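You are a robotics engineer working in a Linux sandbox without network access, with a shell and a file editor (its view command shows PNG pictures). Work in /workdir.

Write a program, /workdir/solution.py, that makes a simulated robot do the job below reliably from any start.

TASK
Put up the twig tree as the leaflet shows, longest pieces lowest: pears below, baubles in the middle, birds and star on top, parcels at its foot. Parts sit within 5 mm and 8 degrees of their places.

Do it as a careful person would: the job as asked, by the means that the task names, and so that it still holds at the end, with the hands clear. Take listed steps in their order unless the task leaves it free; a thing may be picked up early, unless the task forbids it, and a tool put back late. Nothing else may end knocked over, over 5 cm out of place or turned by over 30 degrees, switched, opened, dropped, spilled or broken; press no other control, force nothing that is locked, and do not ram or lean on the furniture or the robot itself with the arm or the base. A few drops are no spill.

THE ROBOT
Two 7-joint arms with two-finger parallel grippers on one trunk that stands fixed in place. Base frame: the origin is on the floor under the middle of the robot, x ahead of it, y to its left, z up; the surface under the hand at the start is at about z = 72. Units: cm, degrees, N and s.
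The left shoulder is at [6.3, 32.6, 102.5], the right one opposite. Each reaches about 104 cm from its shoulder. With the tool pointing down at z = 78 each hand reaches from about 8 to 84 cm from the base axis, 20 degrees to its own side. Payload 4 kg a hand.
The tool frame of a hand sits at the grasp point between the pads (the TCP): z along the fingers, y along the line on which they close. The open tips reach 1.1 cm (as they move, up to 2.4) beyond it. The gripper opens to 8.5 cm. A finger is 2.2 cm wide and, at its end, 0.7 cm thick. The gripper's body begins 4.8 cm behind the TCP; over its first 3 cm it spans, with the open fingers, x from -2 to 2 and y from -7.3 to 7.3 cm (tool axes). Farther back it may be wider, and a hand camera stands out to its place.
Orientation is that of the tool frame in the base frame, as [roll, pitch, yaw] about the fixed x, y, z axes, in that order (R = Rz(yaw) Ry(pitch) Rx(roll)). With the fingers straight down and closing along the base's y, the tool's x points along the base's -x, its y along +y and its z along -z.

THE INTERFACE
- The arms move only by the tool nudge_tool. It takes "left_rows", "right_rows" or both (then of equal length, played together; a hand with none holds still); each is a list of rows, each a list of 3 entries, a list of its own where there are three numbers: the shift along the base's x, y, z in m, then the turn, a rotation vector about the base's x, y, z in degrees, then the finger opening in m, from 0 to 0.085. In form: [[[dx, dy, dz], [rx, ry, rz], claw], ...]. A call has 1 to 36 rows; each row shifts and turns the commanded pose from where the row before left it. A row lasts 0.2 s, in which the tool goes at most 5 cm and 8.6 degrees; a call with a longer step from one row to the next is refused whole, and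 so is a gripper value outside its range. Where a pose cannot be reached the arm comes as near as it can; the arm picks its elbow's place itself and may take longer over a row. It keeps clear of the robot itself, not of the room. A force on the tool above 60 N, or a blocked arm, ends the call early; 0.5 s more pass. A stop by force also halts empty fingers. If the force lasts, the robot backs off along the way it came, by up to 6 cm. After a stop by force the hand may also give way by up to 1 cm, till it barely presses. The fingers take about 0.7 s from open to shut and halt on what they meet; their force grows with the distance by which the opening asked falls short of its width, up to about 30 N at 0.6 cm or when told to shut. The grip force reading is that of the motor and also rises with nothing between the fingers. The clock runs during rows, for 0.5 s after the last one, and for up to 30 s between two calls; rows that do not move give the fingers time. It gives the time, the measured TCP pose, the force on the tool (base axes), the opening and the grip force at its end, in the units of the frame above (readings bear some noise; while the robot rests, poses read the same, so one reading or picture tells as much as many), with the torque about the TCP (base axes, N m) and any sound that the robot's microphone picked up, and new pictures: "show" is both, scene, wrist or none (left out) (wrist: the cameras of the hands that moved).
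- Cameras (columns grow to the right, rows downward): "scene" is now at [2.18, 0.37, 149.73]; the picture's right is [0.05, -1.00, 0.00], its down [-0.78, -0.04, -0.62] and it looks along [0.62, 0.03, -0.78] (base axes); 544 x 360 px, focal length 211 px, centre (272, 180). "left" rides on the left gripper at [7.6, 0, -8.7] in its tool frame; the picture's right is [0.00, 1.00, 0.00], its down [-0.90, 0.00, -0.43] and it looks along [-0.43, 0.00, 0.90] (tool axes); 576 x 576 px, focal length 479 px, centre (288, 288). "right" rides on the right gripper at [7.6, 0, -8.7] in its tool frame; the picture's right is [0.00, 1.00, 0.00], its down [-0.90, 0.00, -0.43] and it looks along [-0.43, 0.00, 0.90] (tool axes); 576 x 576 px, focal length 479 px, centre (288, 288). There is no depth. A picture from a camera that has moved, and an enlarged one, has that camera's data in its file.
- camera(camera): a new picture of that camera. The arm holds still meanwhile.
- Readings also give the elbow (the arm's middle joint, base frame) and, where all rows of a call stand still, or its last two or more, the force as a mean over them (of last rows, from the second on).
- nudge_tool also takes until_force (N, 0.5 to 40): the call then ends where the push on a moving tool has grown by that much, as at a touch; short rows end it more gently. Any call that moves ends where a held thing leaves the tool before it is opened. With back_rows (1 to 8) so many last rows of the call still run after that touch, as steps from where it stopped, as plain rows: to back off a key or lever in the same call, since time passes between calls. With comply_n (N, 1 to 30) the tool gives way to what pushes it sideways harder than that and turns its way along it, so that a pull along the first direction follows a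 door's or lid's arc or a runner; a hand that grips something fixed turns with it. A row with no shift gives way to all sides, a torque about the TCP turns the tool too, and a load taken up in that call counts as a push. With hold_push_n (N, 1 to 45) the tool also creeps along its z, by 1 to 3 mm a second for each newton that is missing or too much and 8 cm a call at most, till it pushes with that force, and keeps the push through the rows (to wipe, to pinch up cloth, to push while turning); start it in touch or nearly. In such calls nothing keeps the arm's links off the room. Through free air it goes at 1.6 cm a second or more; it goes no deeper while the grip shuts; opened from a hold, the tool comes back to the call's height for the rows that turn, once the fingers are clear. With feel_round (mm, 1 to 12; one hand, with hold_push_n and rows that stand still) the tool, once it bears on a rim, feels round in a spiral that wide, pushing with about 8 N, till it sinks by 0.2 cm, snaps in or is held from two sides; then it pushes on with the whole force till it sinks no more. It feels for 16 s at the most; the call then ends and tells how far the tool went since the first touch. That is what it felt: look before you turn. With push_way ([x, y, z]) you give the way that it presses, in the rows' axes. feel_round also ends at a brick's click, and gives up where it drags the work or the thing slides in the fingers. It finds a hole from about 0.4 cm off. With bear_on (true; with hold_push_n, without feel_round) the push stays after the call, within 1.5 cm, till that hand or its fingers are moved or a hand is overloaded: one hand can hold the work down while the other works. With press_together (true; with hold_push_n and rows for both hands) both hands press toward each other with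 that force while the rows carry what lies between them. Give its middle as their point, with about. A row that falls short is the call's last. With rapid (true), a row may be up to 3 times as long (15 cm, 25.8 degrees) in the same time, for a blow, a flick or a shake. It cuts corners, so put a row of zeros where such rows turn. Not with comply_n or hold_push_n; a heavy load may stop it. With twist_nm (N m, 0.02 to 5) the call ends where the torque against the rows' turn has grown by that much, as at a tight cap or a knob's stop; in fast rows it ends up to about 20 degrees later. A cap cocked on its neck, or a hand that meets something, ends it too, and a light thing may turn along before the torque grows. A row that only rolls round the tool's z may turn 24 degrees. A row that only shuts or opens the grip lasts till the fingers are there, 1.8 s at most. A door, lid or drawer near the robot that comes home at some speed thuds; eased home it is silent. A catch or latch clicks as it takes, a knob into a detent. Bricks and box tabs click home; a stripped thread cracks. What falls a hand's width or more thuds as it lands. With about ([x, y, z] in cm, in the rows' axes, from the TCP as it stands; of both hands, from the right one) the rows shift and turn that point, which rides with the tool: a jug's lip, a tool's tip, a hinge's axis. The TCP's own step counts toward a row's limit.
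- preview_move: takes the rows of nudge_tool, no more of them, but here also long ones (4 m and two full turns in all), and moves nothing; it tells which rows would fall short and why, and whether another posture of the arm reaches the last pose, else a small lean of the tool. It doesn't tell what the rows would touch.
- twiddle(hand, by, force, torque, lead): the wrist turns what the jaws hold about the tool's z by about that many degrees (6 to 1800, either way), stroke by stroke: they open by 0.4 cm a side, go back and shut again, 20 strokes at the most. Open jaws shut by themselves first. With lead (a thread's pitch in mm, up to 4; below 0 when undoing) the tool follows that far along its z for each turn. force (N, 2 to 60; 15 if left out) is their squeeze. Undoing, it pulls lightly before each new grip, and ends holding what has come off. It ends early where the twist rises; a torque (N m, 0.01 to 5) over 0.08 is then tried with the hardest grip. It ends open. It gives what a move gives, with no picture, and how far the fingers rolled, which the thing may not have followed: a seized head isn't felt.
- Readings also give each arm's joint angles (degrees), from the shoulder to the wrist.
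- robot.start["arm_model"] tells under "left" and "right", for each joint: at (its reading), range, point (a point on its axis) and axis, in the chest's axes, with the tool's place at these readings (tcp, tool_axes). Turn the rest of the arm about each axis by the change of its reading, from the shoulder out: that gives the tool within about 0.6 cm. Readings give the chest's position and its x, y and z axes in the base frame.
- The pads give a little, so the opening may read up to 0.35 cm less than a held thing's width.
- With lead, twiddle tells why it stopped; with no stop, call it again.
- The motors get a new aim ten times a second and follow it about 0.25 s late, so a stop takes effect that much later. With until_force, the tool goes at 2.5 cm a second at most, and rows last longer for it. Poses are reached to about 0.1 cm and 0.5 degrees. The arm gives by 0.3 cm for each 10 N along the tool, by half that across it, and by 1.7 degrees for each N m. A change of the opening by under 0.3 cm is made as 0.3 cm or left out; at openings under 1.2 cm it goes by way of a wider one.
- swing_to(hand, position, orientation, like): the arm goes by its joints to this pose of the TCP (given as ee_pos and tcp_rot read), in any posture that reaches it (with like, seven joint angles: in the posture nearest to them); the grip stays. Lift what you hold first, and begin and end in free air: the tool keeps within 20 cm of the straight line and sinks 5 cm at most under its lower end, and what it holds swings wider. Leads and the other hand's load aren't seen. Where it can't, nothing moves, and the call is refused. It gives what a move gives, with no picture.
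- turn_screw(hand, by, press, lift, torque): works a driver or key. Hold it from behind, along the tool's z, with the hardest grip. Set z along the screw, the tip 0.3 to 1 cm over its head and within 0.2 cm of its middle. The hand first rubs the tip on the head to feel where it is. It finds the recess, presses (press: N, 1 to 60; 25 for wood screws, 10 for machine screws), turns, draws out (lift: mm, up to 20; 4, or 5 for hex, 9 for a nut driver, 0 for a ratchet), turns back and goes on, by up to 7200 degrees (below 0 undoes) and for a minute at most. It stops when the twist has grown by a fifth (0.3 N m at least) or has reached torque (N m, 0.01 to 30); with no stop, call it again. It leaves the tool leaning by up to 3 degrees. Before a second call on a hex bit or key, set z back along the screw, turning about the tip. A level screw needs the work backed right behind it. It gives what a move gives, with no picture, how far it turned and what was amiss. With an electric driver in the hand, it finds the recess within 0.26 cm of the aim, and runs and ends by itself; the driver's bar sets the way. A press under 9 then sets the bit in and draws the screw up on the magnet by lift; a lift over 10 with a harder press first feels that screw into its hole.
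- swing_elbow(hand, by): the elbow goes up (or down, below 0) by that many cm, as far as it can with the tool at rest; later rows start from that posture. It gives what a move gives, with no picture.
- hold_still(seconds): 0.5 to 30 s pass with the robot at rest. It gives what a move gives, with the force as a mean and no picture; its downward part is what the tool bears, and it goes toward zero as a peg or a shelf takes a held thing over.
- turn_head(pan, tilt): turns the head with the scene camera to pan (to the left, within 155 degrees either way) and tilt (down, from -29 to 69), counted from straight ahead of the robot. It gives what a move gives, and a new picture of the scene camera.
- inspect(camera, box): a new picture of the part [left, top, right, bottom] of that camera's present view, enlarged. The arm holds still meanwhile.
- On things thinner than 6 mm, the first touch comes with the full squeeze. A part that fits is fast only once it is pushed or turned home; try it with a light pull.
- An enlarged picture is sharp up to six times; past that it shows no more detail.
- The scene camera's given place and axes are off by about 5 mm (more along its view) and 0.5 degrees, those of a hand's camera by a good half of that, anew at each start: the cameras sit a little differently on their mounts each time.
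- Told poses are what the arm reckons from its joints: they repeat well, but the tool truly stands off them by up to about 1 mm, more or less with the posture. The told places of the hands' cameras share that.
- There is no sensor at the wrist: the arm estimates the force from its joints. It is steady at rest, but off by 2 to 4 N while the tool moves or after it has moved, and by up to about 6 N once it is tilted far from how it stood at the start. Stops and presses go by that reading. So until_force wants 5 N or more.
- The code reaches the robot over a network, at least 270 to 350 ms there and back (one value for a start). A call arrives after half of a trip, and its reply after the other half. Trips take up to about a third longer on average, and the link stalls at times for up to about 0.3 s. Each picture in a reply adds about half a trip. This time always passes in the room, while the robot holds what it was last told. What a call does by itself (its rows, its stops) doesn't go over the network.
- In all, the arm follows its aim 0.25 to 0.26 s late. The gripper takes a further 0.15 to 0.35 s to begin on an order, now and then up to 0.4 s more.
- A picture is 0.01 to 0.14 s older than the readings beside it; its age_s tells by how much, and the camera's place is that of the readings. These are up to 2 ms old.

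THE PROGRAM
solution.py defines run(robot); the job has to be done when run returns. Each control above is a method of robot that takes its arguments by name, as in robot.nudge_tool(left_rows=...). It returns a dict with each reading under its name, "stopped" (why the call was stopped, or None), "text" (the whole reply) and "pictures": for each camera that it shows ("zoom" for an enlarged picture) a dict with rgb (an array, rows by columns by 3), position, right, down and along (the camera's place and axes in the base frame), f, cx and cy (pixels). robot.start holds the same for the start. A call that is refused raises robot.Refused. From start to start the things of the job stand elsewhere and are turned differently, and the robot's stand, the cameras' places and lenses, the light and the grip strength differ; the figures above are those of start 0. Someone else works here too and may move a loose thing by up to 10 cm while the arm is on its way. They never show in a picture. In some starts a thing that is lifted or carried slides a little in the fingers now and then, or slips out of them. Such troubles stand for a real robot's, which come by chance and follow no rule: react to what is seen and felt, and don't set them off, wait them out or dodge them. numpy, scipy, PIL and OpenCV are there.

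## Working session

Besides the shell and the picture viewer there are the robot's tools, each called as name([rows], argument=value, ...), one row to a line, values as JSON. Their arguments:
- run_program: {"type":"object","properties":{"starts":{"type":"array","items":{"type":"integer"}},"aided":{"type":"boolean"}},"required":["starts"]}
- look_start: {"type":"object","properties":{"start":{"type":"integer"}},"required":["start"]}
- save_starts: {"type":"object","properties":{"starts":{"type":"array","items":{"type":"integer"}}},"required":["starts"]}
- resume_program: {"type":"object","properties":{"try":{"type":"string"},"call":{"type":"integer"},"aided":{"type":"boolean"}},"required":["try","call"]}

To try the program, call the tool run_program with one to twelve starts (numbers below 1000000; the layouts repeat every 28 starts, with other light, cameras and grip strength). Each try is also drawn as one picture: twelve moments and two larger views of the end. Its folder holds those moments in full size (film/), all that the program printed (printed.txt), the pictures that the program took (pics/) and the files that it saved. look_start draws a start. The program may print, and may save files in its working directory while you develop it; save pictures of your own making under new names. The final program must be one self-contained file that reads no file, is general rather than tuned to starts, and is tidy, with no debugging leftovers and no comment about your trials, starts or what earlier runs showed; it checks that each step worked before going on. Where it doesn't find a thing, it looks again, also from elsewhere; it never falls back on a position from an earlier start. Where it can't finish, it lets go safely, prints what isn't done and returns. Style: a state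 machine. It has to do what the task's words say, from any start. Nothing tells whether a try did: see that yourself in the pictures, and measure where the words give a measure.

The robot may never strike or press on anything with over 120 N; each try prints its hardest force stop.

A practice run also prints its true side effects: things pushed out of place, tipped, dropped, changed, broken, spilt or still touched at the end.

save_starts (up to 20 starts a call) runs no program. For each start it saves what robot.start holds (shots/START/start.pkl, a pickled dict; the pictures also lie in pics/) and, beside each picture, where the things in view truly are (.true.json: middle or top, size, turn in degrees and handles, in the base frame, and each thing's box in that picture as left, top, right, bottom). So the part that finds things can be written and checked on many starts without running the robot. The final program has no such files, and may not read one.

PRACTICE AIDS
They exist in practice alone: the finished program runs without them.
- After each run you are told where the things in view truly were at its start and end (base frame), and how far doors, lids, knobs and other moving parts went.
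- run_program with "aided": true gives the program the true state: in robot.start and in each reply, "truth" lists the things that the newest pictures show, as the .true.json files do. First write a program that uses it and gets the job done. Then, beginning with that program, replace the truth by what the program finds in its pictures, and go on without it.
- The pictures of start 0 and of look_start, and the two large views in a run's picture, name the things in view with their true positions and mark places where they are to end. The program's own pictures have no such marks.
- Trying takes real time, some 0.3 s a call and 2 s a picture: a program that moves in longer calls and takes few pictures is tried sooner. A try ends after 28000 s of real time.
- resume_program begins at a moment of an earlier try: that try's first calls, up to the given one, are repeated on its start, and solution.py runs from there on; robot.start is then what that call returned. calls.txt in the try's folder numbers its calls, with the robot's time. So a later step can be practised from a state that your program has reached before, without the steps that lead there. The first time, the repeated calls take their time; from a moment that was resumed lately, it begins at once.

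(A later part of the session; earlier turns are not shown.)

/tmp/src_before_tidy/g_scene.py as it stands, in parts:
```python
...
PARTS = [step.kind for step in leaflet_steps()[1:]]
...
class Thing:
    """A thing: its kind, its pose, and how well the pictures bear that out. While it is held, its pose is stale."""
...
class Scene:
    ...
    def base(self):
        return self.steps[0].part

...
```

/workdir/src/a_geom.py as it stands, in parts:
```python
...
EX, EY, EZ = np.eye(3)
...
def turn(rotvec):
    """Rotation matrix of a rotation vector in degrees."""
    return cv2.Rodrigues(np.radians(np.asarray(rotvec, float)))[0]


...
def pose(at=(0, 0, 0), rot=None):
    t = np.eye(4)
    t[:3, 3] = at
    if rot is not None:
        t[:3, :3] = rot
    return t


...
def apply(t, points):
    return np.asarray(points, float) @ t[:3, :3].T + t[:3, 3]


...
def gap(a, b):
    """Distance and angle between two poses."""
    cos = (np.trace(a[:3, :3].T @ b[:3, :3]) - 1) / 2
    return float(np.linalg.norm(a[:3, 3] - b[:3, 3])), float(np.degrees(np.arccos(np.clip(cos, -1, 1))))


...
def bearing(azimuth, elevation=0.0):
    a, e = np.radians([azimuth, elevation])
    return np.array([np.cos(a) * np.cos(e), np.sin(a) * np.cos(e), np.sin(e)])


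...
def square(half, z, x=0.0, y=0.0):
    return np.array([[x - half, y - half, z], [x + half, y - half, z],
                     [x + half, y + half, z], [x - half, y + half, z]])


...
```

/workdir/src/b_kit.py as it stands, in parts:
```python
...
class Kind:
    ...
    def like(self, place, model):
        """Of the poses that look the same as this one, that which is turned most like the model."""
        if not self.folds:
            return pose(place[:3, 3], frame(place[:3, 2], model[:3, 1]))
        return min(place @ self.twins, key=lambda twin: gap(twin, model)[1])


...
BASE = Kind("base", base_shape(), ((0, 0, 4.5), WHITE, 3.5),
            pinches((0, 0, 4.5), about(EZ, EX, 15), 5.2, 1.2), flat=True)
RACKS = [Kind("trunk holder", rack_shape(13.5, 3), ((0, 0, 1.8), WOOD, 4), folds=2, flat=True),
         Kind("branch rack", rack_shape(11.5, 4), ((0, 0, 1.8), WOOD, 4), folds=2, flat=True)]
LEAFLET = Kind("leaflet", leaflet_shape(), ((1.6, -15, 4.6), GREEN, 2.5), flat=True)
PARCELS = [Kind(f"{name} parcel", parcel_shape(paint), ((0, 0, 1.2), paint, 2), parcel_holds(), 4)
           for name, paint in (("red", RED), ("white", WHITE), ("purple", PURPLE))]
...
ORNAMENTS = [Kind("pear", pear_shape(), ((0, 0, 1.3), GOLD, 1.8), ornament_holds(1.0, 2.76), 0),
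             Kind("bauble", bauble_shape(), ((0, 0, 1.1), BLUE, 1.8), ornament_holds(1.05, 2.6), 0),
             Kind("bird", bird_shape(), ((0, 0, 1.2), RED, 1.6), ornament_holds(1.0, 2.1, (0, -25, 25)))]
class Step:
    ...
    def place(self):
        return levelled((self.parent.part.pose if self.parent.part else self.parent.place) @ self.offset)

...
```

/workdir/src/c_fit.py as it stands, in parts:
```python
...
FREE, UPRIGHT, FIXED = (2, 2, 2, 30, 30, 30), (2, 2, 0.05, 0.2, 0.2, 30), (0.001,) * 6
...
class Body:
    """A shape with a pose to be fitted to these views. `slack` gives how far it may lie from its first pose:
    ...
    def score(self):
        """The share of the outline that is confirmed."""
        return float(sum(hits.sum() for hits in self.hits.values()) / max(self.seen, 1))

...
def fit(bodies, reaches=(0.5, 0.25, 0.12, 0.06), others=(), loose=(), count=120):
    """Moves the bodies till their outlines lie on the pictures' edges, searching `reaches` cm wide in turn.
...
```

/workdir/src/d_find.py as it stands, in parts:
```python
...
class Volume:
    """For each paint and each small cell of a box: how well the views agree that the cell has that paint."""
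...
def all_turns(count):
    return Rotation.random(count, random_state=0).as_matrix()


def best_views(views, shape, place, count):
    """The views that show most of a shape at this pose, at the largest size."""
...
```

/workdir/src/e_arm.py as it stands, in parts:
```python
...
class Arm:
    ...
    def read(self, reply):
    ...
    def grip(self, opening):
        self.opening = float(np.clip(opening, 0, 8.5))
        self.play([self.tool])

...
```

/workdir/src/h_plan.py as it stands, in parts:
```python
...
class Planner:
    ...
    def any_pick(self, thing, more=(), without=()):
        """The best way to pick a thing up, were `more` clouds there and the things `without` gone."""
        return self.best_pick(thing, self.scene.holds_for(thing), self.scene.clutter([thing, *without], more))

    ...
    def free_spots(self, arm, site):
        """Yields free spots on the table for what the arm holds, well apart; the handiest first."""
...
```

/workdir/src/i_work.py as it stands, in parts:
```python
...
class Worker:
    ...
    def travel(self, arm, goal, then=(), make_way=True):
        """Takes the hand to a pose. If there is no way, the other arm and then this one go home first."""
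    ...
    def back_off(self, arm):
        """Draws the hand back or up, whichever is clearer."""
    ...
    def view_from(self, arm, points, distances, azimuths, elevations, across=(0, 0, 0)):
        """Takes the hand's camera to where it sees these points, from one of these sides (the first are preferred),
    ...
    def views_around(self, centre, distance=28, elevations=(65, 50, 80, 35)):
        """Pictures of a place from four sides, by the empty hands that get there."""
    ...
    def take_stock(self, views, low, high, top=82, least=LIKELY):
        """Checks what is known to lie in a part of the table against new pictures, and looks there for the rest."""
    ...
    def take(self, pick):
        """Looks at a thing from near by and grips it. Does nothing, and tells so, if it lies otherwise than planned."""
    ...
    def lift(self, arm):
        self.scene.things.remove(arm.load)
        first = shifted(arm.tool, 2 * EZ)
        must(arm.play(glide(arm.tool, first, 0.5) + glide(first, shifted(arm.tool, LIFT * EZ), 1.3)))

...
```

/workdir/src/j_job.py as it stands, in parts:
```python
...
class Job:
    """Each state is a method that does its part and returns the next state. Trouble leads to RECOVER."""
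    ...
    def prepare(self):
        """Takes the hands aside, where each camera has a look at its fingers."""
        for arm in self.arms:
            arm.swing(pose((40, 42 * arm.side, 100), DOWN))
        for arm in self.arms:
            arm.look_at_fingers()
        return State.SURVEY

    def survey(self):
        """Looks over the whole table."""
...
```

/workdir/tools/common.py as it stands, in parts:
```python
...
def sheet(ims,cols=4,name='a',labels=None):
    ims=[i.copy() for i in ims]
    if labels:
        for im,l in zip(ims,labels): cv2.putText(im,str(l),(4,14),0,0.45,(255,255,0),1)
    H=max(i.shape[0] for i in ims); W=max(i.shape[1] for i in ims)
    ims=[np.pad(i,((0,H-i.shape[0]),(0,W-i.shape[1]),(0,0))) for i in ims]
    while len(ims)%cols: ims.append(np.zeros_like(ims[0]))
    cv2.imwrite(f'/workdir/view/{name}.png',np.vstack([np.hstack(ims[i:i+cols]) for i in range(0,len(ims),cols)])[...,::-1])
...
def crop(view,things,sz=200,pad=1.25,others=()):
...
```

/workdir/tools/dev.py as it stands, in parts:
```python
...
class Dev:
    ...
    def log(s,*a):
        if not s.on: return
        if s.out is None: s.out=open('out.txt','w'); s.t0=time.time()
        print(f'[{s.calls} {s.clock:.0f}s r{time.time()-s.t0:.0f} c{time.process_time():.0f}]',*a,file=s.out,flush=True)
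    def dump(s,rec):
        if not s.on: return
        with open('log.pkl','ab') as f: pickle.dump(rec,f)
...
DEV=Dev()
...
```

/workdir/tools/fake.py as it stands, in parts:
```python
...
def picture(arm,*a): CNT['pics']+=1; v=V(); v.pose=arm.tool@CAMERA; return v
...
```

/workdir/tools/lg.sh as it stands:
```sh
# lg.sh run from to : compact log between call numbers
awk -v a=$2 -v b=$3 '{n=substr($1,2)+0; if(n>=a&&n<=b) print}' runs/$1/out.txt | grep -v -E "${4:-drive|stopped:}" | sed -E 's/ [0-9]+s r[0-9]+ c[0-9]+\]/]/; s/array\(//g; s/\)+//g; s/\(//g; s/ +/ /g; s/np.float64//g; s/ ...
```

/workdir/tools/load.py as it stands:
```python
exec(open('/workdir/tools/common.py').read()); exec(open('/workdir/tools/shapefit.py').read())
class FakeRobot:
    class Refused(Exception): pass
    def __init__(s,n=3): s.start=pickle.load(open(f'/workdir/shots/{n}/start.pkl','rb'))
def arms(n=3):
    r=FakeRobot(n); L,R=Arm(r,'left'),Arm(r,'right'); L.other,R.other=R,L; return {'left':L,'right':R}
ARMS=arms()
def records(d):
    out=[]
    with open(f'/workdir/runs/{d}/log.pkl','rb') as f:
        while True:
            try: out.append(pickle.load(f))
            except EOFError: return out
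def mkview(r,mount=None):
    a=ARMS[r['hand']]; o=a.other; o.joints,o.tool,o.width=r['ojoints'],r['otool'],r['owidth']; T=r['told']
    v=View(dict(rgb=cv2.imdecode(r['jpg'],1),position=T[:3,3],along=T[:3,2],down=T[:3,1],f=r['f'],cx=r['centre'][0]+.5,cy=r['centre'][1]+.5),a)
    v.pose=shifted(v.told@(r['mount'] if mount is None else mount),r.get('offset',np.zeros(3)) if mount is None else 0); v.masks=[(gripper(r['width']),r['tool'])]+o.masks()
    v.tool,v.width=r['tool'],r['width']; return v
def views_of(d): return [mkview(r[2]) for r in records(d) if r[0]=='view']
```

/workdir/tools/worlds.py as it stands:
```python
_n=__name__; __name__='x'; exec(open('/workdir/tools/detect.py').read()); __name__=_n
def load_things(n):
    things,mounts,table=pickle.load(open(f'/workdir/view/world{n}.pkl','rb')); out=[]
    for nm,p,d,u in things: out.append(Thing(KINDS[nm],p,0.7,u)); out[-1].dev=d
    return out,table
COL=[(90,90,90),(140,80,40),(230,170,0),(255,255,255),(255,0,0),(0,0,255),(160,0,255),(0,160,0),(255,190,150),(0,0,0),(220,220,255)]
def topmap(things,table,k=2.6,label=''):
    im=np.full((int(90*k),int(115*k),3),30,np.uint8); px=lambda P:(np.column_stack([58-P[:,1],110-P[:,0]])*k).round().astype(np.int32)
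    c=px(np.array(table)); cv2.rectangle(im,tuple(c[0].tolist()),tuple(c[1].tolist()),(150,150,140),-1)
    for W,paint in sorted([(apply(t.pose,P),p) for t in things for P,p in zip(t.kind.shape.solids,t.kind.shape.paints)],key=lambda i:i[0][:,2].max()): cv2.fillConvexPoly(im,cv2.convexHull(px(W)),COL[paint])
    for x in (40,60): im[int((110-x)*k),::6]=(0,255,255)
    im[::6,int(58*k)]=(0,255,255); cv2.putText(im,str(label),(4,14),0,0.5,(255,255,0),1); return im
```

```bash
cd /workdir && cat tools/fake.py; bash tools/lg.sh 018_start46 745 794 'stopped:|INSPECT|loc' | cut -c1-200
```

```text
"""Kinematic dry run of the whole job with perfect sight."""
_m=__name__; __name__='x'; exec(open('/workdir/tools/worlds.py').read()); __name__=_m
def show(T): return np.r_[T[:3,3],turn_vector(T[:3,:3])]
class Log:
    def __init__(s): s.lines=[]
    def log(s,*a): s.lines.append(' '.join(map(str,a)))
    def view(s,v): pass
class V: n=0
def exact(arm,q,T):
    for _ in range(6):
        tool,points,axes=arm.chain(q); J=np.hstack([np.cross(axes,tool[:3,3]-points),axes]).T
        e=np.r_[T[:3,3]-tool[:3,3],cv2.Rodrigues(T[:3,:3]@tool[:3,:3].T)[0][:,0]]; q=q+np.degrees(J.T@np.linalg.solve(J@J.T+1e-6*np.eye(6),e))
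    return q
CNT=collections.Counter()
def play(arm,path,start=None,**o):
    CNT['calls']+=1; CNT['rows']+=len(path)
    for T in path:
        arm.joints=exact(arm,arm.joints,T); arm.tool=T
        if joint_room(arm.joints)<-3: DEV.log('!! LIMIT',arm.name,arm.joints.round(0)); CNT['limit']+=1; arm.joints=exact(arm,arm.postures(T),T)
    arm.width=arm.opening or (arm.hold.width if arm.load else getattr(arm,'expect',0))
def swing(arm,T): CNT['swing']+=1; arm.tool=T; arm.joints=exact(arm,arm.postures(T),T)
def set_elbow(arm,q): CNT['elbow']+=1; arm.joints=q
def picture(arm,*a): CNT['pics']+=1; v=V(); v.pose=arm.tool@CAMERA; return v
Arm.play,Arm.swing,Arm.set_elbow,Arm.picture=play,swing,set_elbow,picture
_close=Worker.close_on
def close_on(s,arm,thing,hold): arm.expect=hold.width; _close(arm,thing,hold)
Worker.close_on=close_on
Worker.confirm=lambda s,*a:True
Worker.measure=lambda s,arm,*a:True
Worker.inspect_tree=lambda s:CNT.update(insp=10*len(s.views_around(np.r_[s.scene.base.pose[:2,3],86],33,(35,45,25,55)))+len(s.views_around(np.r_[s.scene.base.pose[:2,3],86],28,(60,50,70))))
def locate(bodies,*a):
    for b in bodies: b.hits={0:np.ones(99)}
Worker.sits_right=lambda s,part,step,v:(setattr(part,'pose',step.place),True)[1]
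Worker.take_stock=lambda s,*a,**k:None
_watch=Worker.watch
def watch(s,arm,step):
    r=_watch(s,arm,step); CNT['blind']+=not r
    if not r: DEV.log('!! BLIND',step.kind.name)
    return r
Worker.watch=watch
def dry(n):
    global DEV; DEV=Log(); CNT.clear(); job=Job(FakeRobot()); t0=time.time()
    job.worker.survey_views=lambda r:[]
    for a in job.arms: a.look_at_fingers=lambda:None; a.fingers=1
    def cal(v):
        for a in job.arms: a.swing(a.home)
        b=[t for t in load_things(n)[0] if t.kind is BASE][0]
        CNT['cal']=min(len(job.worker.base_views(a,b)) for a in job.arms)
        th,job.scene.table=load_things(n); job.scene.add(th); job.surveys=2
        for k in job.worker.missing([LEAFLET]): job.scene.add([Thing(k,pose((80,0,72)))])
        for k in job.worker.missing(PARTS): job.scene.add([Thing(k,pose((40,40,73.8)))])
        return []
    job.worker.calibrate=cal; b0=[t for t in load_things(n)[0] if t.kind is BASE][0].pose[:2,3]
    import io,contextlib; o=io.StringIO(); global MOST_TROUBLES; MOST_TROUBLES=6
    with contextlib.redirect_stdout(o): job.run()
    open(f'/tmp/dry{n}.txt','w').write('\n'.join(DEV.lines))
    c=lambda w:sum(l.startswith('== '+w) for l in DEV.lines)
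    print(n,f'{time.time()-t0:.0f}s',b0.round(0),job.scene.base.pose[:2,3].round(0),'put',c('PUT'),'ho',c('HAND'),*[f'{k}{v}' for k,v in CNT.items() if v and k not in('calls','pics')],o.getvalue().strip()[:50],*sorted({l[3:60] for l in DEV.lines if l.startswith('!!') and 'LIMIT' not in l}),sep=' ',flush=True)
if __name__=='__main__':
    for n in map(int,sys.argv[1:]): dry(n)
[745] !! TROUBLE the medium branch is not where it was 
[745] == RECOVER bauble
[749] drive right 12 0.1448138108403208, 0.30011623919916125 [-90.1 37.2 -92.6 96.8 38.2 78.4 -96.5] 52
[751] drive left 5 0.04353906516129971, 0.26362111452830206 [-62.6 26.8 -76.6 103.5 -9.9 53.9 -109.7] 33
[753] drive left 4 0.11890023400460126, 0.17462389788389698 [-28.6 50.6 -64.8 71. 7.3 75.9 -99.7] 50
[755] drive left 29 0.08539928244328884, 0.20712702412867864 [4.4 43.3 -92.8 89.9 64.7 91.1 42. ] 59
[756] == CHOOSE bauble
[756] == CARRY bauble
[756] == SEAT bauble
[757] drive left 29 0.15439569510611773, 0.4357093873977608 [-90.5 28.5 -82.5 97.2 28.3 72.4 -86.1] 38
[758] == RECOVER bauble
[760] == LOOK_AGAIN bauble
[761] drive left 24 0.18529710379865555, 0.12131839214057365 [-50.4 64.7 -115.3 123.2 78.9 26.9 0.1] 87
[763] drive left 23 0.08156495253974033, 0.21638114525960264 [-41.6 99.7 -107.8 136.3 -61.9 -45.9 -9. ] 110
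[765] drive left 11 0.010439917442437689, 0.4652107343835452 [-43.4 83.5 -70.9 136.4 2.1 -23.2 -151.7] 73
[767] drive left 12 0.117657960448658, 0.24980822293263527 [-50.9 119.2 -80.2 131.7 -42. -33.5 -175.1] 108
[770] drive right 7 0.09754832589578369, 0.24707464540974775 [-10.5 73. -83.9 55.9 51. 99.9 24.2] 78
[773] drive right 2 0.09643258598100485, 0.2635203880355031 [-21.6 67.2 -68.7 64.8 30. 84. 37.7] 62
[775] drive right 7 0.08381757746409273, 0.29537442917855106 [-53.5 73.8 -84.4 104.8 43.7 50.6 70.2] 76
[776] found ['bauble', 0.81, [45.34, -16.29, 72.1 ]] of 1
[777] drive right 8 0.16100017135814296, 0.488289147694363 [15.6 32.9 -67.5 83.2 51.5 84.2 37.7] 38
[779] drive right 11 0.16802827698121153, 0.5626018737054942 [-42.5 77.6 -90. 64.2 7.3 84.5 82.5] 85
[781] drive right 3 0.05571520054728283, 0.618665705586236 [-40.3 75.2 -60.9 68.1 -11.3 80.1 107. ] 59
[783] drive right 4 0.16592893560411243, 0.25723248649184816 [-63.6 70.4 -71.2 108.4 -9.9 42.2 128.4] 64
[784] == CHOOSE bauble
[784] options [0.2, 0.2, 0.2, 0.2]
[784] == PICK_UP bauble
[784] pick bauble [79.62 -30.85 71.98] 0.2 right 2.6 4.0 [0.17 -0.19 -0.97]
[786] drive right 11 0.07041428902603632, 0.19691562631555914 [-30.8 48.1 -40.2 86.3 -1.7 43.7 35.3] 31
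[788] drive right 11 0.07943773355205055, 0.29752289460636977 [-5.9 71.3 -51.3 43.4 63.5 76.7 -77.8] 50
[791] grip right bauble 2.6 2.48 [-1. -1.6 0.9]
[792] == CARRY bauble
[792] == SEAT bauble
[793] drive right 18 0.05445437633588671, 0.13626264986888384 [19.6 49.7 -65.2 67.6 58.7 84. -78.5] 50
```

```bash
cd /workdir && cat tools/build.py; cat tools/edit.py; cat src/a_geom.py | sed -n 1,238p
```

```text
"""python3 tools/build.py [final] [extra files...] -> solution.py"""
import sys,glob,re
args=sys.argv[1:]; final='final' in args; args=[a for a in args if a!='final']
text=''.join(open(f).read().rstrip('\n')+'\n\n\n' for f in sorted(glob.glob('/workdir/src/[a-z]_*.py')))
if final: text=''.join(l for l in text.splitlines(True) if not l.rstrip().endswith('#D'))
else: text+=open('/workdir/tools/dev.py').read()+'\n'+''.join(open(a).read()+'\n' for a in args)
text=text.rstrip('\n')+'\n'
compile(text,'solution.py','exec'); open('/workdir/solution.py','w').write(text); print(len(text.splitlines()),'lines')
def sub(f,a,b,n=1):
    import glob
    f=glob.glob(f'/workdir/src/{f}_*.py')[0]
    s=open(f).read(); assert s.count(a)==n,(f,a,s.count(a)); open(f,'w').write(s.replace(a,b))
"""Puts up the twig tree.

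The hands' cameras survey the table, and shape models of the kit are fitted to their pictures. Each part is then
picked up, handed over or laid anew if need be, lined up over its place while the other hand watches, pushed home
and checked. `Job`, at the end of this file, is the state machine that runs it all.
"""

import collections
import enum
import functools
import heapq
import itertools
from typing import NamedTuple

import cv2
import numpy as np
from scipy import ndimage
from scipy.spatial import ConvexHull
from scipy.spatial.distance import cdist
from scipy.spatial.transform import Rotation

cv2.setNumThreads(1)


class Trouble(Exception):
    """A step did not work out."""


# ---------------------------------------------------------------------------
# Geometry. Lengths are in cm, angles in degrees; a pose is a 4 x 4 matrix.
# ---------------------------------------------------------------------------

EX, EY, EZ = np.eye(3)


def unit(v):
    v = np.asarray(v, float)
    return v / np.maximum(np.linalg.norm(v, axis=-1, keepdims=True), 1e-12)


def turn(rotvec):
    """Rotation matrix of a rotation vector in degrees."""
    return cv2.Rodrigues(np.radians(np.asarray(rotvec, float)))[0]


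def turn_vector(rot):
    return Rotation.from_matrix(rot).as_rotvec(degrees=True)


def angle(a, b):
    """Angle between two directions."""
    return float(np.degrees(np.arccos(np.clip(unit(a) @ unit(b), -1, 1))))


def swing_between(a, b):
    """The rotation vector of the least turn that takes direction a to direction b."""
    return unit(np.cross(a, b) + 1e-9 * np.cross(a, (0.6, 0.8, 0))) * angle(a, b)


def pose(at=(0, 0, 0), rot=None):
    t = np.eye(4)
    t[:3, 3] = at
    if rot is not None:
        t[:3, :3] = rot
    return t


def yawed(yaw, at=(0, 0, 0)):
    return pose(at, turn(EZ * yaw))


def inv(t):
    return pose(-t[:3, :3].T @ t[:3, 3], t[:3, :3].T)


def apply(t, points):
    return np.asarray(points, float) @ t[:3, :3].T + t[:3, 3]


def shifted(t, by):
    return pose(t[:3, 3] + by, t[:3, :3])


def backed(tools, by):
    """These poses, drawn back along their z axes."""
    return tools @ pose((0, 0, -by))


def frame(z, y):
    """Rotation with this z axis and a y axis as near to y as can be."""
    z = unit(z)
    x = unit(np.cross(y, z))
    return np.column_stack([x, np.cross(z, x), z])


def gap(a, b):
    """Distance and angle between two poses."""
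    cos = (np.trace(a[:3, :3].T @ b[:3, :3]) - 1) / 2
    return float(np.linalg.norm(a[:3, 3] - b[:3, 3])), float(np.degrees(np.arccos(np.clip(cos, -1, 1))))


def yaw_of(t):
    return float(np.degrees(np.arctan2(t[1, 0], t[0, 0])))


def levelled(t, pivot=(0, 0, 0)):
    """The pose, set upright about one of its points."""
    return pose(apply(t, pivot), turn(swing_between(t[:3, 2], EZ)) @ t[:3, :3]) @ pose(-np.array(pivot, float))


def wrap(degrees):
    return (degrees + 180.0) % 360.0 - 180.0


def bearing(azimuth, elevation=0.0):
    a, e = np.radians([azimuth, elevation])
    return np.array([np.cos(a) * np.cos(e), np.sin(a) * np.cos(e), np.sin(e)])


def directions(count):
    """Unit vectors spread evenly over the sphere."""
    k = np.arange(count) + 0.5
    z = 1 - 2 * k / count
    a = k * np.pi * (3 - np.sqrt(5))
    return np.column_stack([np.sqrt(1 - z * z) * np.cos(a), np.sqrt(1 - z * z) * np.sin(a), z])


def farthest(points, count):
    """So many of the points, spread as widely as can be."""
    spans, chosen = np.full(len(points), np.inf), [0]
    while len(chosen) < min(count, len(points)):
        spans = np.minimum(spans, np.linalg.norm(points - points[chosen[-1]], axis=1))
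        chosen.append(spans.argmax())
    return points[chosen]


def ring(radius, z, count=24, x=0.0):
    a = np.arange(count) * 2 * np.pi / count
    return np.column_stack([x + radius * np.cos(a), radius * np.sin(a), np.full(count, z)])


def square(half, z, x=0.0, y=0.0):
    return np.array([[x - half, y - half, z], [x + half, y - half, z],
                     [x + half, y + half, z], [x - half, y + half, z]])


def box(low, high, rounding=0.0):
    low, high = np.add(low, rounding), np.subtract(high, rounding)
    corners = np.array(list(itertools.product(*zip(low, high))))
    if not rounding:
        return corners
    signs = np.array(list(itertools.product((-1, 1), repeat=3)))
    octant = unit([p for p in itertools.product((0, 1), repeat=3) if any(p)])
    return (corners[:, None] + rounding * signs[:, None] * octant).reshape(-1, 3)


def ball(centre, radius, count=80):
    return np.add(centre, radius * directions(count))


def rod(a, b, radius_a, radius_b, count=12):
    rot = frame(np.subtract(b, a), (0.0, 1.0, 0.001))
    return np.vstack([a + ring(radius_a, 0, count) @ rot.T, b + ring(radius_b, 0, count) @ rot.T])


def lathe(profile, count=24, x=0.0):
    """Points of a body turned about z from (radius, z) pairs."""
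    return np.vstack([ring(r, z, count, x) for r, z in profile])


def rim(loop, normal=EZ):
    """The sides of a closed loop, as marks on a face with this normal."""
    return [(a, b, normal) for a, b in zip(loop, np.roll(loop, -1, axis=0))]


class Shape:
    """A rigid thing: convex solids, each (points, paint), and marks, each (end, end, face normal).

    The `blind` solids cover what is behind them but show no edges; the `frail` ones give way to a touch.
    """

    def __init__(self, solids, marks=(), blind=(), frail=()):
        self.solids = [np.asarray(points, float) for points, _ in solids]
        self.paints = np.array([paint for _, paint in solids])
        self.marks = np.array(marks, float).reshape(-1, 3, 3)
        self.blind = set(blind)
        self.firm = [k for k in range(len(solids)) if k not in frail]
        self.points = np.vstack(self.solids)
        self.firm_points = np.vstack([self.solids[k] for k in self.firm])
        self.centre = (self.points.min(0) + self.points.max(0)) / 2
        self.half = np.ptp(self.points, axis=0) / 2
        self.radius = np.linalg.norm(self.points - self.centre, axis=1).max()
        planes = [self._planes(points) for points in self.solids]
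        self.first_plane = np.cumsum([0] + [len(p) for p in planes])[:-1]
        self.planes = np.vstack(planes).astype(np.float32)
        self._skins = {}

    @staticmethod
    def _planes(points):
        planes = np.unique(ConvexHull(points).equations.round(3), axis=0)
        if len(planes) > 48:
            normals = np.vstack([directions(42), np.eye(3), -np.eye(3)])
            planes = np.column_stack([normals, -(points @ normals.T).max(0)])
        return planes

    def heights(self, points):
        """How far each point lies outside the firm solids, at least (below 0: inside)."""
        over = self.planes[:, :3] @ np.asarray(points, np.float32).T + self.planes[:, 3:]
        ends = np.r_[self.first_plane, len(over)]
        return np.min([over[ends[k]:ends[k + 1]].max(0) for k in self.firm], axis=0)

    def crossings(self, eye, points):
        """Where the sight lines (0 at the eye, 1 at the points) enter each solid; inf where they miss it."""
        height = self.planes[:, :3] @ eye.astype(np.float32) + self.planes[:, 3]
        rate = (points - eye).astype(np.float32) @ self.planes[:, :3].T
        rate[np.abs(rate) < 1e-9] = 1e-9
        t = -height / rate
        enter = np.maximum.reduceat(np.where(rate < 0, t, np.float32(0)), self.first_plane, axis=1)
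        leave = np.minimum.reduceat(np.where(rate > 0, t, np.float32(1e9)), self.first_plane, axis=1)
        return np.where((0 < enter) & (enter < leave), enter, np.inf)

    def skin(self, spacing):
        """Points spread over the outer surface, about this far apart."""
        if spacing not in self._skins:
            cloud = []
            for points in (self.solids[k] for k in self.firm):
                for a, b, c in points[ConvexHull(points).simplices]:
                    sides = np.linalg.norm([b - c, c - a, a - b], axis=1)
                    a, b, c = np.array([a, b, c])[np.argsort(sides)]
                    along = np.linspace(0, 1, int(sides.max() / spacing * 2) + 2)[:, None, None]
                    across = np.linspace(0, 1, int(sides.min() / spacing * 2) + 2)[None, :, None]
                    cloud.append((a + along * (b - a + across * (c - b))).reshape(-1, 3))
            cloud = np.vstack(cloud)
            cloud = cloud[np.unique(np.floor(cloud / spacing).astype(int), axis=0, return_index=True)[1]]
            self._skins[spacing] = cloud[self.heights(cloud) > -0.05]
        return self._skins[spacing]
```

```bash
cd /workdir && cat > tools/drop.py <<'EOF'
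def run(robot):
    job=Job(robot); w=job.worker; sc=job.scene; rng=np.random.default_rng(int(robot.start['left_ee_pos'][0]*100))
    job.prepare(); job.survey()
    parts=[t for t in sc.loose if t.kind in ORNAMENTS]+[t for t in sc.loose if t.kind in PARCELS]
    queue=list(parts); done=0
    while queue and done<14:
        t=queue.pop(0)
        try:
            pick=job.planner.any_pick(t)
            if np.isinf(pick.cost): DEV.log('no pick',t.kind.name); continue
            if not w.take(pick): 
                pick=job.planner.any_pick(t)
                if not w.take(pick): continue
            arm=pick.arm; w.lift(arm); done+=1
            spots=list(itertools.islice(job.planner.free_spots(arm,sc.base.pose[:3,3]),5)); spot=min(spots,key=lambda s:abs(s[1])+2*abs(s[0]-52))
            h=rng.uniform(6,13); a=rng.uniform(0,360)
            tool=pose(spot+h*EZ,turn(bearing(a)*rng.uniform(15,35))@arm.tool[:3,:3])
            try: w.travel(arm,tool)
            except Trouble: w.travel(arm,pose(spot+h*EZ,arm.tool[:3,:3]))
            arm.grip(5); arm.load=None; w.back_off(arm)
            centre=spot+EZ
            wide=w.views_around(centre); before=list(sc.things)
            w.take_stock(wide,centre[:2]-22,centre[:2]+22)
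            new=[x for x in sc.things if x not in before and x.kind is t.kind]
            DEV.log('DROP',t.kind.name,h,spot,[(x.merit,x.upright,x.pose[:3,3],x.pose[:3,2]) for x in new])
            if not new: continue
            x=new[0]; zoomed=[]; points=x.centre+square(2,0)
            for side in (135,45,-45,-135):
                for a in sorted(w.arms,key=lambda a:-a.side*(x.centre[1]+0.15*side)):
                    if w.view_from(a,points,(24,30),side+np.arange(-30,31,15),(40,50,60)):
                        zoomed.append(a.picture(x.centre,3)); break
            DEV.dump(('drop',t.kind.name,dict(wide=[v.n for v in wide],zoomed=[v.n for v in zoomed],pose=x.pose,upright=x.upright,merit=x.merit,table=sc.table,known=[(k.kind.name,k.pose) for k in sc.things if k is not x],truth=DEV.reply.get('truth'))))
            if x.kind in ORNAMENTS and t in parts: queue.append(x)
        except Trouble as e:
            DEV.log('!! TROUBLE',e)
            for a in w.arms:
                if a.load: a.grip(5); a.load=None
            if w.aim: w.back_off(w.aim[0])
EOF
python3 tools/build.py tools/drop.py
```

```text
2751 lines
```

run_program(starts=[3,12], aided=true)

```text
start 3: the program crashed; ended at 901 s after 396 calls; force stops 0; side effects: tw bird on the floor; tw pear is still touched; tw bird is still touched; picture: runs/019_start3/film.png
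truly, at the start (base frame, cm): tree base middle [47.3, -8.0, 74.6], turned -3.0 degrees; tiny parcel middle [43.7, -24.0, 73.2], turned 122.0 degrees; tiny parcel middle [68.4, -53.2, 73.2], turned -160.0 degrees; tiny parcel middle [54.7, -34.9, 73.2], turned 168.0 degrees; long trunk piece middle [71.9, -25.5, 76.6], turned -90.0 degrees; long branch middle [54.6, 5.3, 73.1], turned -15.0 degrees; tree pear middle [69.3, -36.5, 73.9], turned -101.0 degrees; long branch middle [55.6, 26.3, 73.1], turned 94.0 degrees; tree pear middle [70.3, -45.0, 73.9], turned 135.0 degrees; medium trunk piece middle [51.2, -26.7, 75.3], turned -91.0 degrees; medium branch middle [77.1, 5.1, 72.9], turned 57.0 degrees; medium branch middle [57.5, -14.4, 73.3], turned 83.0 degrees; tree bauble middle [85.8, -40.8, 73.2], turned -58.0 degrees; short trunk piece middle [72.8, -15.1, 74.6], turned -20.0 degrees; short branch middle [43.6, 2.6, 73.1], turned -70.0 degrees; tree bird middle [73.9, -38.0, 73.4], turned -74.0 degrees
truly, at the end (base frame, cm): tree base middle [47.3, -8.0, 74.6], turned -3.0 degrees; tiny parcel middle [66.6, -35.1, 73.2], turned 71.0 degrees; tiny parcel middle [48.4, -31.1, 73.2], turned 59.0 degrees; tiny parcel middle [66.5, -50.6, 73.2], turned 38.0 degrees; long branch middle [54.6, 5.3, 73.1], turned -15.0 degrees; tree pear middle [50.8, 19.3, 73.4], turned 74.0 degrees; long branch middle [55.6, 26.3, 73.1], turned 94.0 degrees; tree pear middle [44.0, -32.1, 73.0], turned 152.0 degrees; medium trunk piece middle [51.2, -26.7, 75.3], turned -91.0 degrees; medium branch middle [77.1, 5.1, 72.9], turned 57.0 degrees; tree bauble middle [53.1, 13.0, 73.2], turned -94.0 degrees; tree bauble middle [50.3, 22.4, 73.2], turned 112.0 degrees;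 short branch middle [43.6, 2.6, 73.1], turned -70.0 degrees; short branch middle [63.9, 6.0, 73.1], turned -144.0 degrees; tree bird middle [52.9, 17.7, 72.9], turned -82.0 degrees; tree star middle [80.2, -16.6, 76.5], turned 119.0 degrees
Traceback (most recent call last):
  File "solution.py", line 2727, in run
    arm=pick.arm; w.lift(arm); done+=1
                  ~~~~~~^^^^^
  File "solution.py", line 2292, in lift
    self.scene.things.remove(arm.load)
    ~~~~~~~~~~~~~~~~~~~~~~~~^^^^^^^^^^
ValueError: list.remove(x): x not in list

start 12: the program ran to its end; ended at 1015 s after 455 calls; force stops 0; side effects: none; picture: runs/019_start12/film.png
truly, at the start (base frame, cm): tree base middle [58.4, 5.7, 74.6], turned -92.0 degrees; tiny parcel middle [31.8, -17.1, 73.2], turned 29.0 degrees; tiny parcel middle [42.2, -33.9, 73.2], turned -89.0 degrees; tiny parcel middle [37.4, -8.3, 73.2], turned 124.0 degrees; long trunk piece middle [66.0, -14.7, 76.0], turned 176.0 degrees; long branch middle [58.6, 36.6, 74.4], turned -129.0 degrees; tree pear middle [58.5, -23.5, 73.9], turned -95.0 degrees; long branch middle [49.4, 34.7, 74.4], turned -105.0 degrees; tree pear middle [67.5, -31.0, 73.9], turned 20.0 degrees; medium trunk piece middle [43.4, -1.4, 75.3], turned 12.0 degrees; medium branch middle [36.7, 4.5, 73.3], turned -132.0 degrees; tree bauble middle [76.8, -20.6, 73.2], turned -91.0 degrees; medium branch middle [74.1, 28.6, 72.9], turned -22.0 degrees; tree bauble middle [69.7, -23.1, 73.2], turned -100.0 degrees; short trunk piece middle [59.5, -10.5, 75.2], turned -90.0 degrees; short branch middle [68.6, 17.6, 73.1], turned -38.0 degrees
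truly, at the end (base frame, cm): tree base middle [58.4, 5.7, 74.6], turned -92.0 degrees; tiny parcel middle [45.3, -11.9, 73.2], turned 93.0 degrees; tiny parcel middle [72.5, -20.6, 73.2], turned -27.0 degrees; tiny parcel middle [48.6, 21.9, 73.2], turned 128.0 degrees; long trunk piece middle [66.0, -14.7, 76.0], turned 176.0 degrees; long branch middle [58.6, 36.6, 74.4], turned -129.0 degrees; tree pear middle [53.0, -29.0, 73.0], turned 172.0 degrees; long branch middle [49.4, 34.7, 74.4], turned -105.0 degrees; tree pear middle [48.9, -31.4, 73.9], turned 50.0 degrees; medium trunk piece middle [43.4, -1.4, 75.3], turned 12.0 degrees; medium branch middle [36.7, 4.5, 73.3], turned -132.0 degrees; tree bauble middle [35.5, -8.4, 73.2], turned 104.0 degrees; medium branch middle [74.1, 28.6, 72.9], turned -22.0 degrees; tree bauble middle [52.5, -35.3, 73.2], turned 122.0 degrees; short trunk piece middle [59.5, -10.5, 75.2], turned -90.0 degrees; short branch middle [68.6, 17.6, 73.1], turned -38.0 degrees
```

```bash
cd /workdir && python3 tools/build.py >/dev/null; grep -h -E "DROP|TROUBLE|no pick" runs/019_start3/out.txt runs/019_start12/out.txt | sed -E 's/np.float64|array//g' | cut -c1-200; cat > exp/d0.py <<'EOF'
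exec(open('/workdir/tools/load.py').read())
K={k.name:k for k in set(PARTS+RACKS+[BASE,LEAFLET])}
def drops(runs=('019_start3','019_start12')):
    for d in runs:
        Rs=records(d); R={r[1]:r[2] for r in Rs if r[0]=='view'}
        for r in Rs:
            if r[0]=='drop': yield d,K[r[1]],r[2],[mkview(R[i]) for i in r[2]['wide']],[mkview(R[i]) for i in r[2]['zoomed']]
if __name__=='__main__':
    ims=[];lab=[]
    for n,(d,k,r,wide,zoom) in enumerate(drops()):
        for v in (zoom+zoom+zoom)[:4:1]:
            ims.append(crop(v,[(k.shape,r['pose'])],130)); lab.append(f'{n} {r["merit"]:.2f}')
    sheet(ims,12,labels=lab)
EOF
python3 exp/d0.py
```

```text
[112 250s r221 c28] DROP bauble 7.50630378900164 [46. 12. 72.] [((0.8228352611655413), True, ([49.96, 16.1 , 72.  ]), ([-0.,  0.,  1.]))]
[141 320s r290 c31] DROP bauble 11.18759363005504 [44. 12. 72.] [((0.7836405637874128), True, ([45.76, 12.69, 72.  ]), ([-0.,  0.,  1.]))]
[170 395s r364 c35] DROP bird 8.124838065284866 [46. 24. 72.] []
[188 436s r404 c40] DROP bird 7.806223709970598 [46. 24. 72.] [((0.4959455462209587), False, ([53.85, 17.3 , 72.81]), ([-0.7 ,  0.55,  0.47]))]
[223 522s r488 c49] DROP pear 10.544998513108474 [46. 24. 72.] [((0.4824143919642878), False, ([50.34, 19.49, 72.19]), ([-0.18,  0.16,  0.97]))]
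[250 596s r553 c51] DROP pear 9.86384821344831 [ 44. -34.  72.] [((0.7516445347303631), False, ([ 43.46, -33.6 ,  73.8 ]), ([ 0.46,  0.78, -0.42]))]
[277 648s r596 c55] DROP purple parcel 11.884126397183877 [ 58. -36.  72.] [((0.4909040886014031), True, ([ 66.6, -50.6,  72. ]), ([-0.,  0.,  1.]))]
[303 701s r642 c58] DROP red parcel 10.225905494550538 [ 58. -36.  72.] [((0.7874111633936375), False, ([ 67.79, -35.42,  73.2 ]), ([-0.95,  0.32, -0.  ]))]
[330 756s r697 c62] DROP white parcel 10.187665794717123 [ 52. -38.  72.] [((0.7392680210095921), False, ([ 47.57, -30.22,  73.23]), ([ 0.66, -0.75, -0.01]))]
[354 804s r742 c66] DROP bauble 9.878583959192074 [46. 28. 72.] [((0.7337332319084617), True, ([50.39, 22.41, 72.  ]), ([-0., -0.,  1.]))]
[380 862s r796 c71] DROP bauble 8.654943023749688 [46. 12. 72.] [((0.8532500007820844), True, ([53.12, 13.04, 72.  ]), ([-0., -0.,  1.]))]
[112 243s r229 c30] DROP bauble 10.948590331225233 [46. 22. 72.] [((0.8161009978057009), False, ([40.96, 19.95, 73.12]), ([ 0.76, -0.63,  0.16]))]
[136 290s r274 c32] DROP bauble 10.967070300830223 [ 54. -32.  72.] [((0.7897394275051671), False, ([ 59.22, -33.75,  73.35]), ([-0.96, -0.29, -0.04]))]
[146 309s r292 c32] !! TROUBLE the bird is not where it was
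[165 342s r326 c35] DROP bird 12.684554664856943 [ 44. -18.  72.] [((0.9232893704172302), True, ([ 42.54, -18.16,  72.  ]), ([ 0., -0.,  1.])), ((0.8157933203624516), True, ([ 47.77, -33.39,  72.  ]),
[198 420s r396 c38] DROP pear 7.785076249530252 [ 48. -24.  72.] [((0.7580980290963071), False, ([ 48.28, -21.6 ,  73.79]), ([-0.23,  0.88, -0.42]))]
[227 490s r462 c41] DROP pear 9.865176343412816 [ 54. -26.  72.] [((0.7227705691244743), False, ([ 53.99, -23.37,  73.8 ]), ([ 0.35,  0.83, -0.43]))]
[256 556s r523 c45] DROP red parcel 12.6724628589495 [ 44. -10.  72.] [((0.5614048579753155), True, ([ 45.33, -11.85,  72.  ]), ([0., 0., 1.]))]
[282 606s r567 c48] DROP white parcel 11.138747628714103 [ 62. -26.  72.] [((0.47313133441469746), True, ([ 72.61, -20.63,  72.  ]), ([-0., -0.,  1.]))]
[309 678s r625 c54] DROP purple parcel 11.962930766811304 [44. 12. 72.] [((0.5081308734514258), True, ([48.66, 21.89, 72.01]), ([-0., -0.,  1.]))]
[339 753s r702 c59] DROP bauble 11.02017299564034 [38. -8. 72.] [((0.7681760515080228), False, ([36.18, -8.93, 72.59]), ([-0.58,  0.49,  0.64]))]
[364 804s r747 c61] DROP bauble 7.348976919890613 [ 56. -34.  72.] [((0.7767616303599922), False, ([ 53.23, -34.81,  72.74]), ([-0.66, -0.54,  0.52]))]
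[394 879s r817 c67] DROP bird 6.5231181090799675 [40. 16. 72.] [((0.7037222279737099), False, ([35.84, 15.46, 73.44]), ([-0.81, -0.45, -0.38]))]
[420 939s r869 c71] DROP pear 11.815405585164239 [ 46. -24.  72.] [((0.5829117728345384), False, ([ 52.64, -28.8 ,  72.2 ]), ([-0.16,  0.19,  0.97]))]
[446 992s r920 c77] DROP pear 10.733468885310504 [ 46. -22.  72.] [((0.7167604553812411), False, ([ 48.32, -30.51,  72.4 ]), ([ 0.31, -0.4 ,  0.86]))]
```

View /workdir/view/a.png

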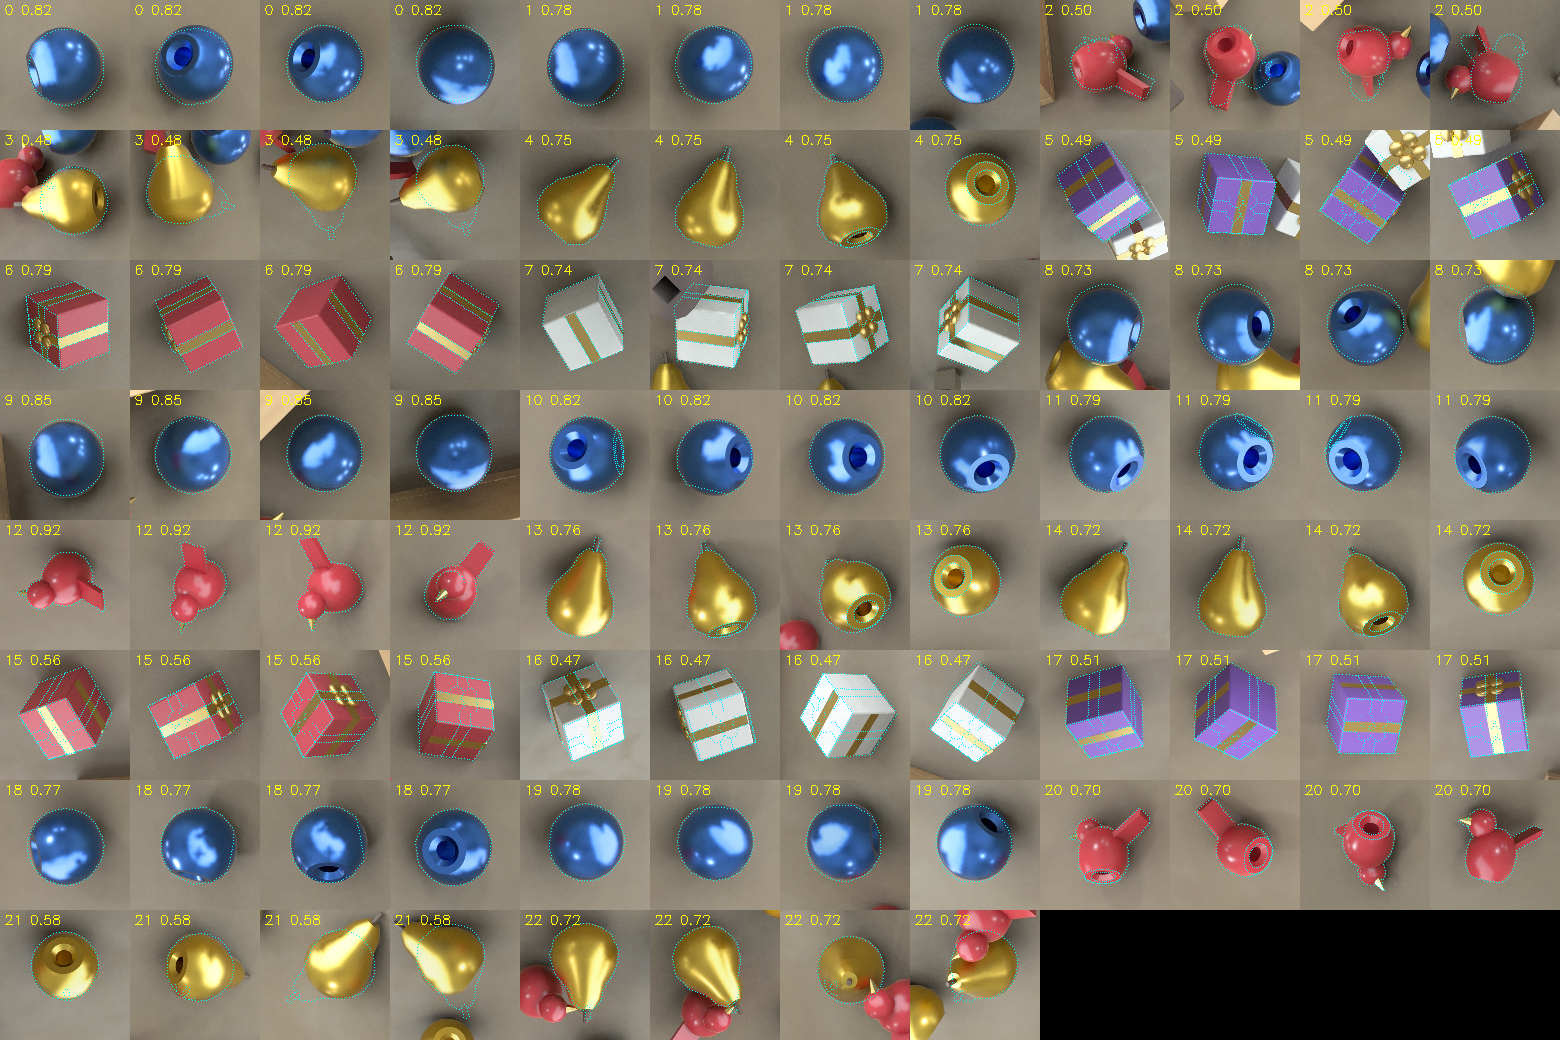

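```bash
cd /workdir && cat > exp/d1.py <<'EOF'
_m=__name__; __name__='x'; exec(open('/workdir/exp/d0.py').read()); __name__=_m
@functools.cache
def tumbles(kind):
    kept=[]
    for rot in [*Rotation.create_group("O").as_matrix(), *all_turns(1500)]:
        turned=pose(rot=rot)
        if all(gap(kind.like(turned,o),o)[1]>(22 if not kind.folds else 30) for o in kept): kept.append(turned)
    return kept
def explore(kind,place,views,vol,known,top=45):
    a=kind.anchor[0]
    P=np.array([place@pose(a)@t@pose(-a) for t in tumbles(kind)])
    col=vol.score(kind,P[:,:3,:3],P[:,:3,3]); out=[]
    bv=best_views(views,kind.shape,place,5)
    for k in np.argsort(-col)[:top]:
        b=Body(kind.shape,P[k],bv,FREE,pivot=a); fit([b],(0.5,0.3,0.15,0.08),known)
        out.append((b.evidence,b.score,b.seen,float(vol.score(kind,b.pose[:3,:3],b.pose[:3,3])),b.pose))
    return sorted(out,key=lambda o:-o[0])
if __name__=='__main__':
  ims=[];lab=[];res={}
  for n,(d,k,r,wide,zoom) in enumerate(drops()):
    known=[Thing(K[a],b) for a,b in r['known']]; c=apply(r['pose'],k.shape.centre)
    vol=Volume(wide,(*(c[:2]-6),72.15),(*(c[:2]+6),82),r['table'],known); t0=time.time()
    o=explore(k,r['pose'],wide,vol,[t.solid for t in known]); dt=time.time()-t0
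    z=explore(k,o[0][4],zoom,vol,[t.solid for t in known])
    riv=[x for x in o if gap(k.like(x[4],o[0][4]),o[0][4])[1]>25][0]
    print(n,k.name,len(tumbles(k)),f'{dt:.1f}s best ev {o[0][0]:.0f} sc {o[0][1]:.2f} col {o[0][3]:.2f} rival {riv[0]:.0f} {riv[1]:.2f} | zoom ev {z[0][0]:.0f} {z[0][1]:.2f} diff {gap(k.like(z[0][4],o[0][4]),o[0][4])[1]:.0f}',z[0][4][2,:3].round(2),apply(z[0][4],k.anchor[0])[2].round(2),flush=True)
    res[n]=z[0][4]
    for v in (zoom+zoom+zoom)[:4:1]:
        ims.append(crop(v,[(k.shape,o[0][4])],130)); lab.append(f'{n}')
  sheet(ims,12,labels=lab); pickle.dump(res,open('/workdir/view/droptruth.pkl','wb'))
EOF
python3 exp/d1.py
```

```text
0 bauble 53 5.2s best ev 164 sc 0.82 col 0.90 rival 161 0.63 | zoom ev 272 0.71 diff 30 [ 0.87 -0.35 -0.33] 73.19
1 bauble 53 2.3s best ev 172 sc 0.77 col 0.89 rival 162 0.82 | zoom ev 152 0.65 diff 177 [-0.42 -0.9   0.11] 73.17
2 bird 243 7.8s best ev 153 sc 0.67 col 0.83 rival 104 0.57 | zoom ev 234 0.76 diff 7 [ 0.07  0.92 -0.38] 72.93
3 pear 53 5.7s best ev 219 sc 0.80 col 0.86 rival 72 0.56 | zoom ev 207 0.86 diff 1 [-0.74 -0.64  0.2 ] 73.29
4 pear 53 3.0s best ev 229 sc 0.81 col 0.85 rival 103 0.50 | zoom ev 247 0.83 diff 1 [-0.76  0.48 -0.44] 73.21
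5 purple parcel 77 4.3s best ev 158 sc 0.85 col 0.40 rival 118 0.98 | zoom ev 508 0.93 diff 180 [ 1.   -0.01  0.  ] 73.16
6 red parcel 77 7.1s best ev 611 sc 0.88 col 0.77 rival 440 0.68 | zoom ev 551 0.91 diff 0 [-1. -0.  0.] 73.17
7 white parcel 77 6.5s best ev 593 sc 0.91 col 0.55 rival 460 0.71 | zoom ev 600 0.87 diff 1 [-1.    0.01 -0.  ] 73.19
8 bauble 53 2.5s best ev 185 sc 0.78 col 0.85 rival 170 0.73 | zoom ev 287 0.75 diff 1 [ 0.65 -0.68 -0.34] 73.25
9 bauble 53 2.5s best ev 145 sc 0.69 col 0.85 rival 133 0.59 | zoom ev 152 0.64 diff 169 [-0.36  0.93  0.03] 73.02
10 bauble 53 2.5s best ev 168 sc 0.61 col 0.92 rival 151 0.61 | zoom ev 184 0.56 diff 37 [ 0.43  0.38 -0.82] 73.26
11 bauble 53 2.3s best ev 346 sc 0.87 col 0.92 rival 196 0.73 | zoom ev 427 0.83 diff 2 [-0.08 -0.43 -0.9 ] 73.23
12 bird 243 2.5s best ev 176 sc 0.86 col 0.86 rival 63 0.49 | zoom ev 189 0.86 diff 2 [-0.   -0.01  1.  ] 73.21
13 pear 53 2.7s best ev 270 sc 0.82 col 0.80 rival 86 0.52 | zoom ev 294 0.86 diff 1 [ 0.79  0.44 -0.42] 73.22
14 pear 53 2.9s best ev 251 sc 0.79 col 0.84 rival 83 0.60 | zoom ev 259 0.84 diff 0 [-0.18  0.89 -0.43] 73.21
15 red parcel 77 3.7s best ev 515 sc 0.89 col 0.75 rival 397 0.85 | zoom ev 549 0.88 diff 0 [ 0.   -1.   -0.01] 73.21
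16 white parcel 77 1.7s best ev 149 sc 0.76 col 0.51 rival 146 0.87 | zoom ev 409 0.80 diff 2 [-0. -1.  0.] 73.22
17 purple parcel 77 2.5s best ev 376 sc 0.87 col 0.58 rival 245 0.64 | zoom ev 480 0.89 diff 1 [-0. -1.  0.] 73.2
18 bauble 53 2.3s best ev 165 sc 0.70 col 0.90 rival 163 0.76 | zoom ev 215 0.70 diff 46 [-0.44  0.83 -0.34] 73.27
19 bauble 53 2.3s best ev 174 sc 0.79 col 0.85 rival 172 0.78 | zoom ev 297 0.84 diff 175 [ 0.85 -0.44  0.28] 73.22
20 bird 243 2.8s best ev 244 sc 0.72 col 0.86 rival 75 0.46 | zoom ev 306 0.86 diff 1 [-0.03  0.93 -0.38] 72.96
21 pear 53 2.7s best ev 246 sc 0.75 col 0.75 rival 123 0.62 | zoom ev 230 0.79 diff 2 [-0.75  0.5  -0.43] 73.23
22 pear 53 2.7s best ev 167 sc 0.84 col 0.82 rival 95 0.64 | zoom ev 158 0.86 diff 0 [-0.53  0.44  0.72] 73.45
```

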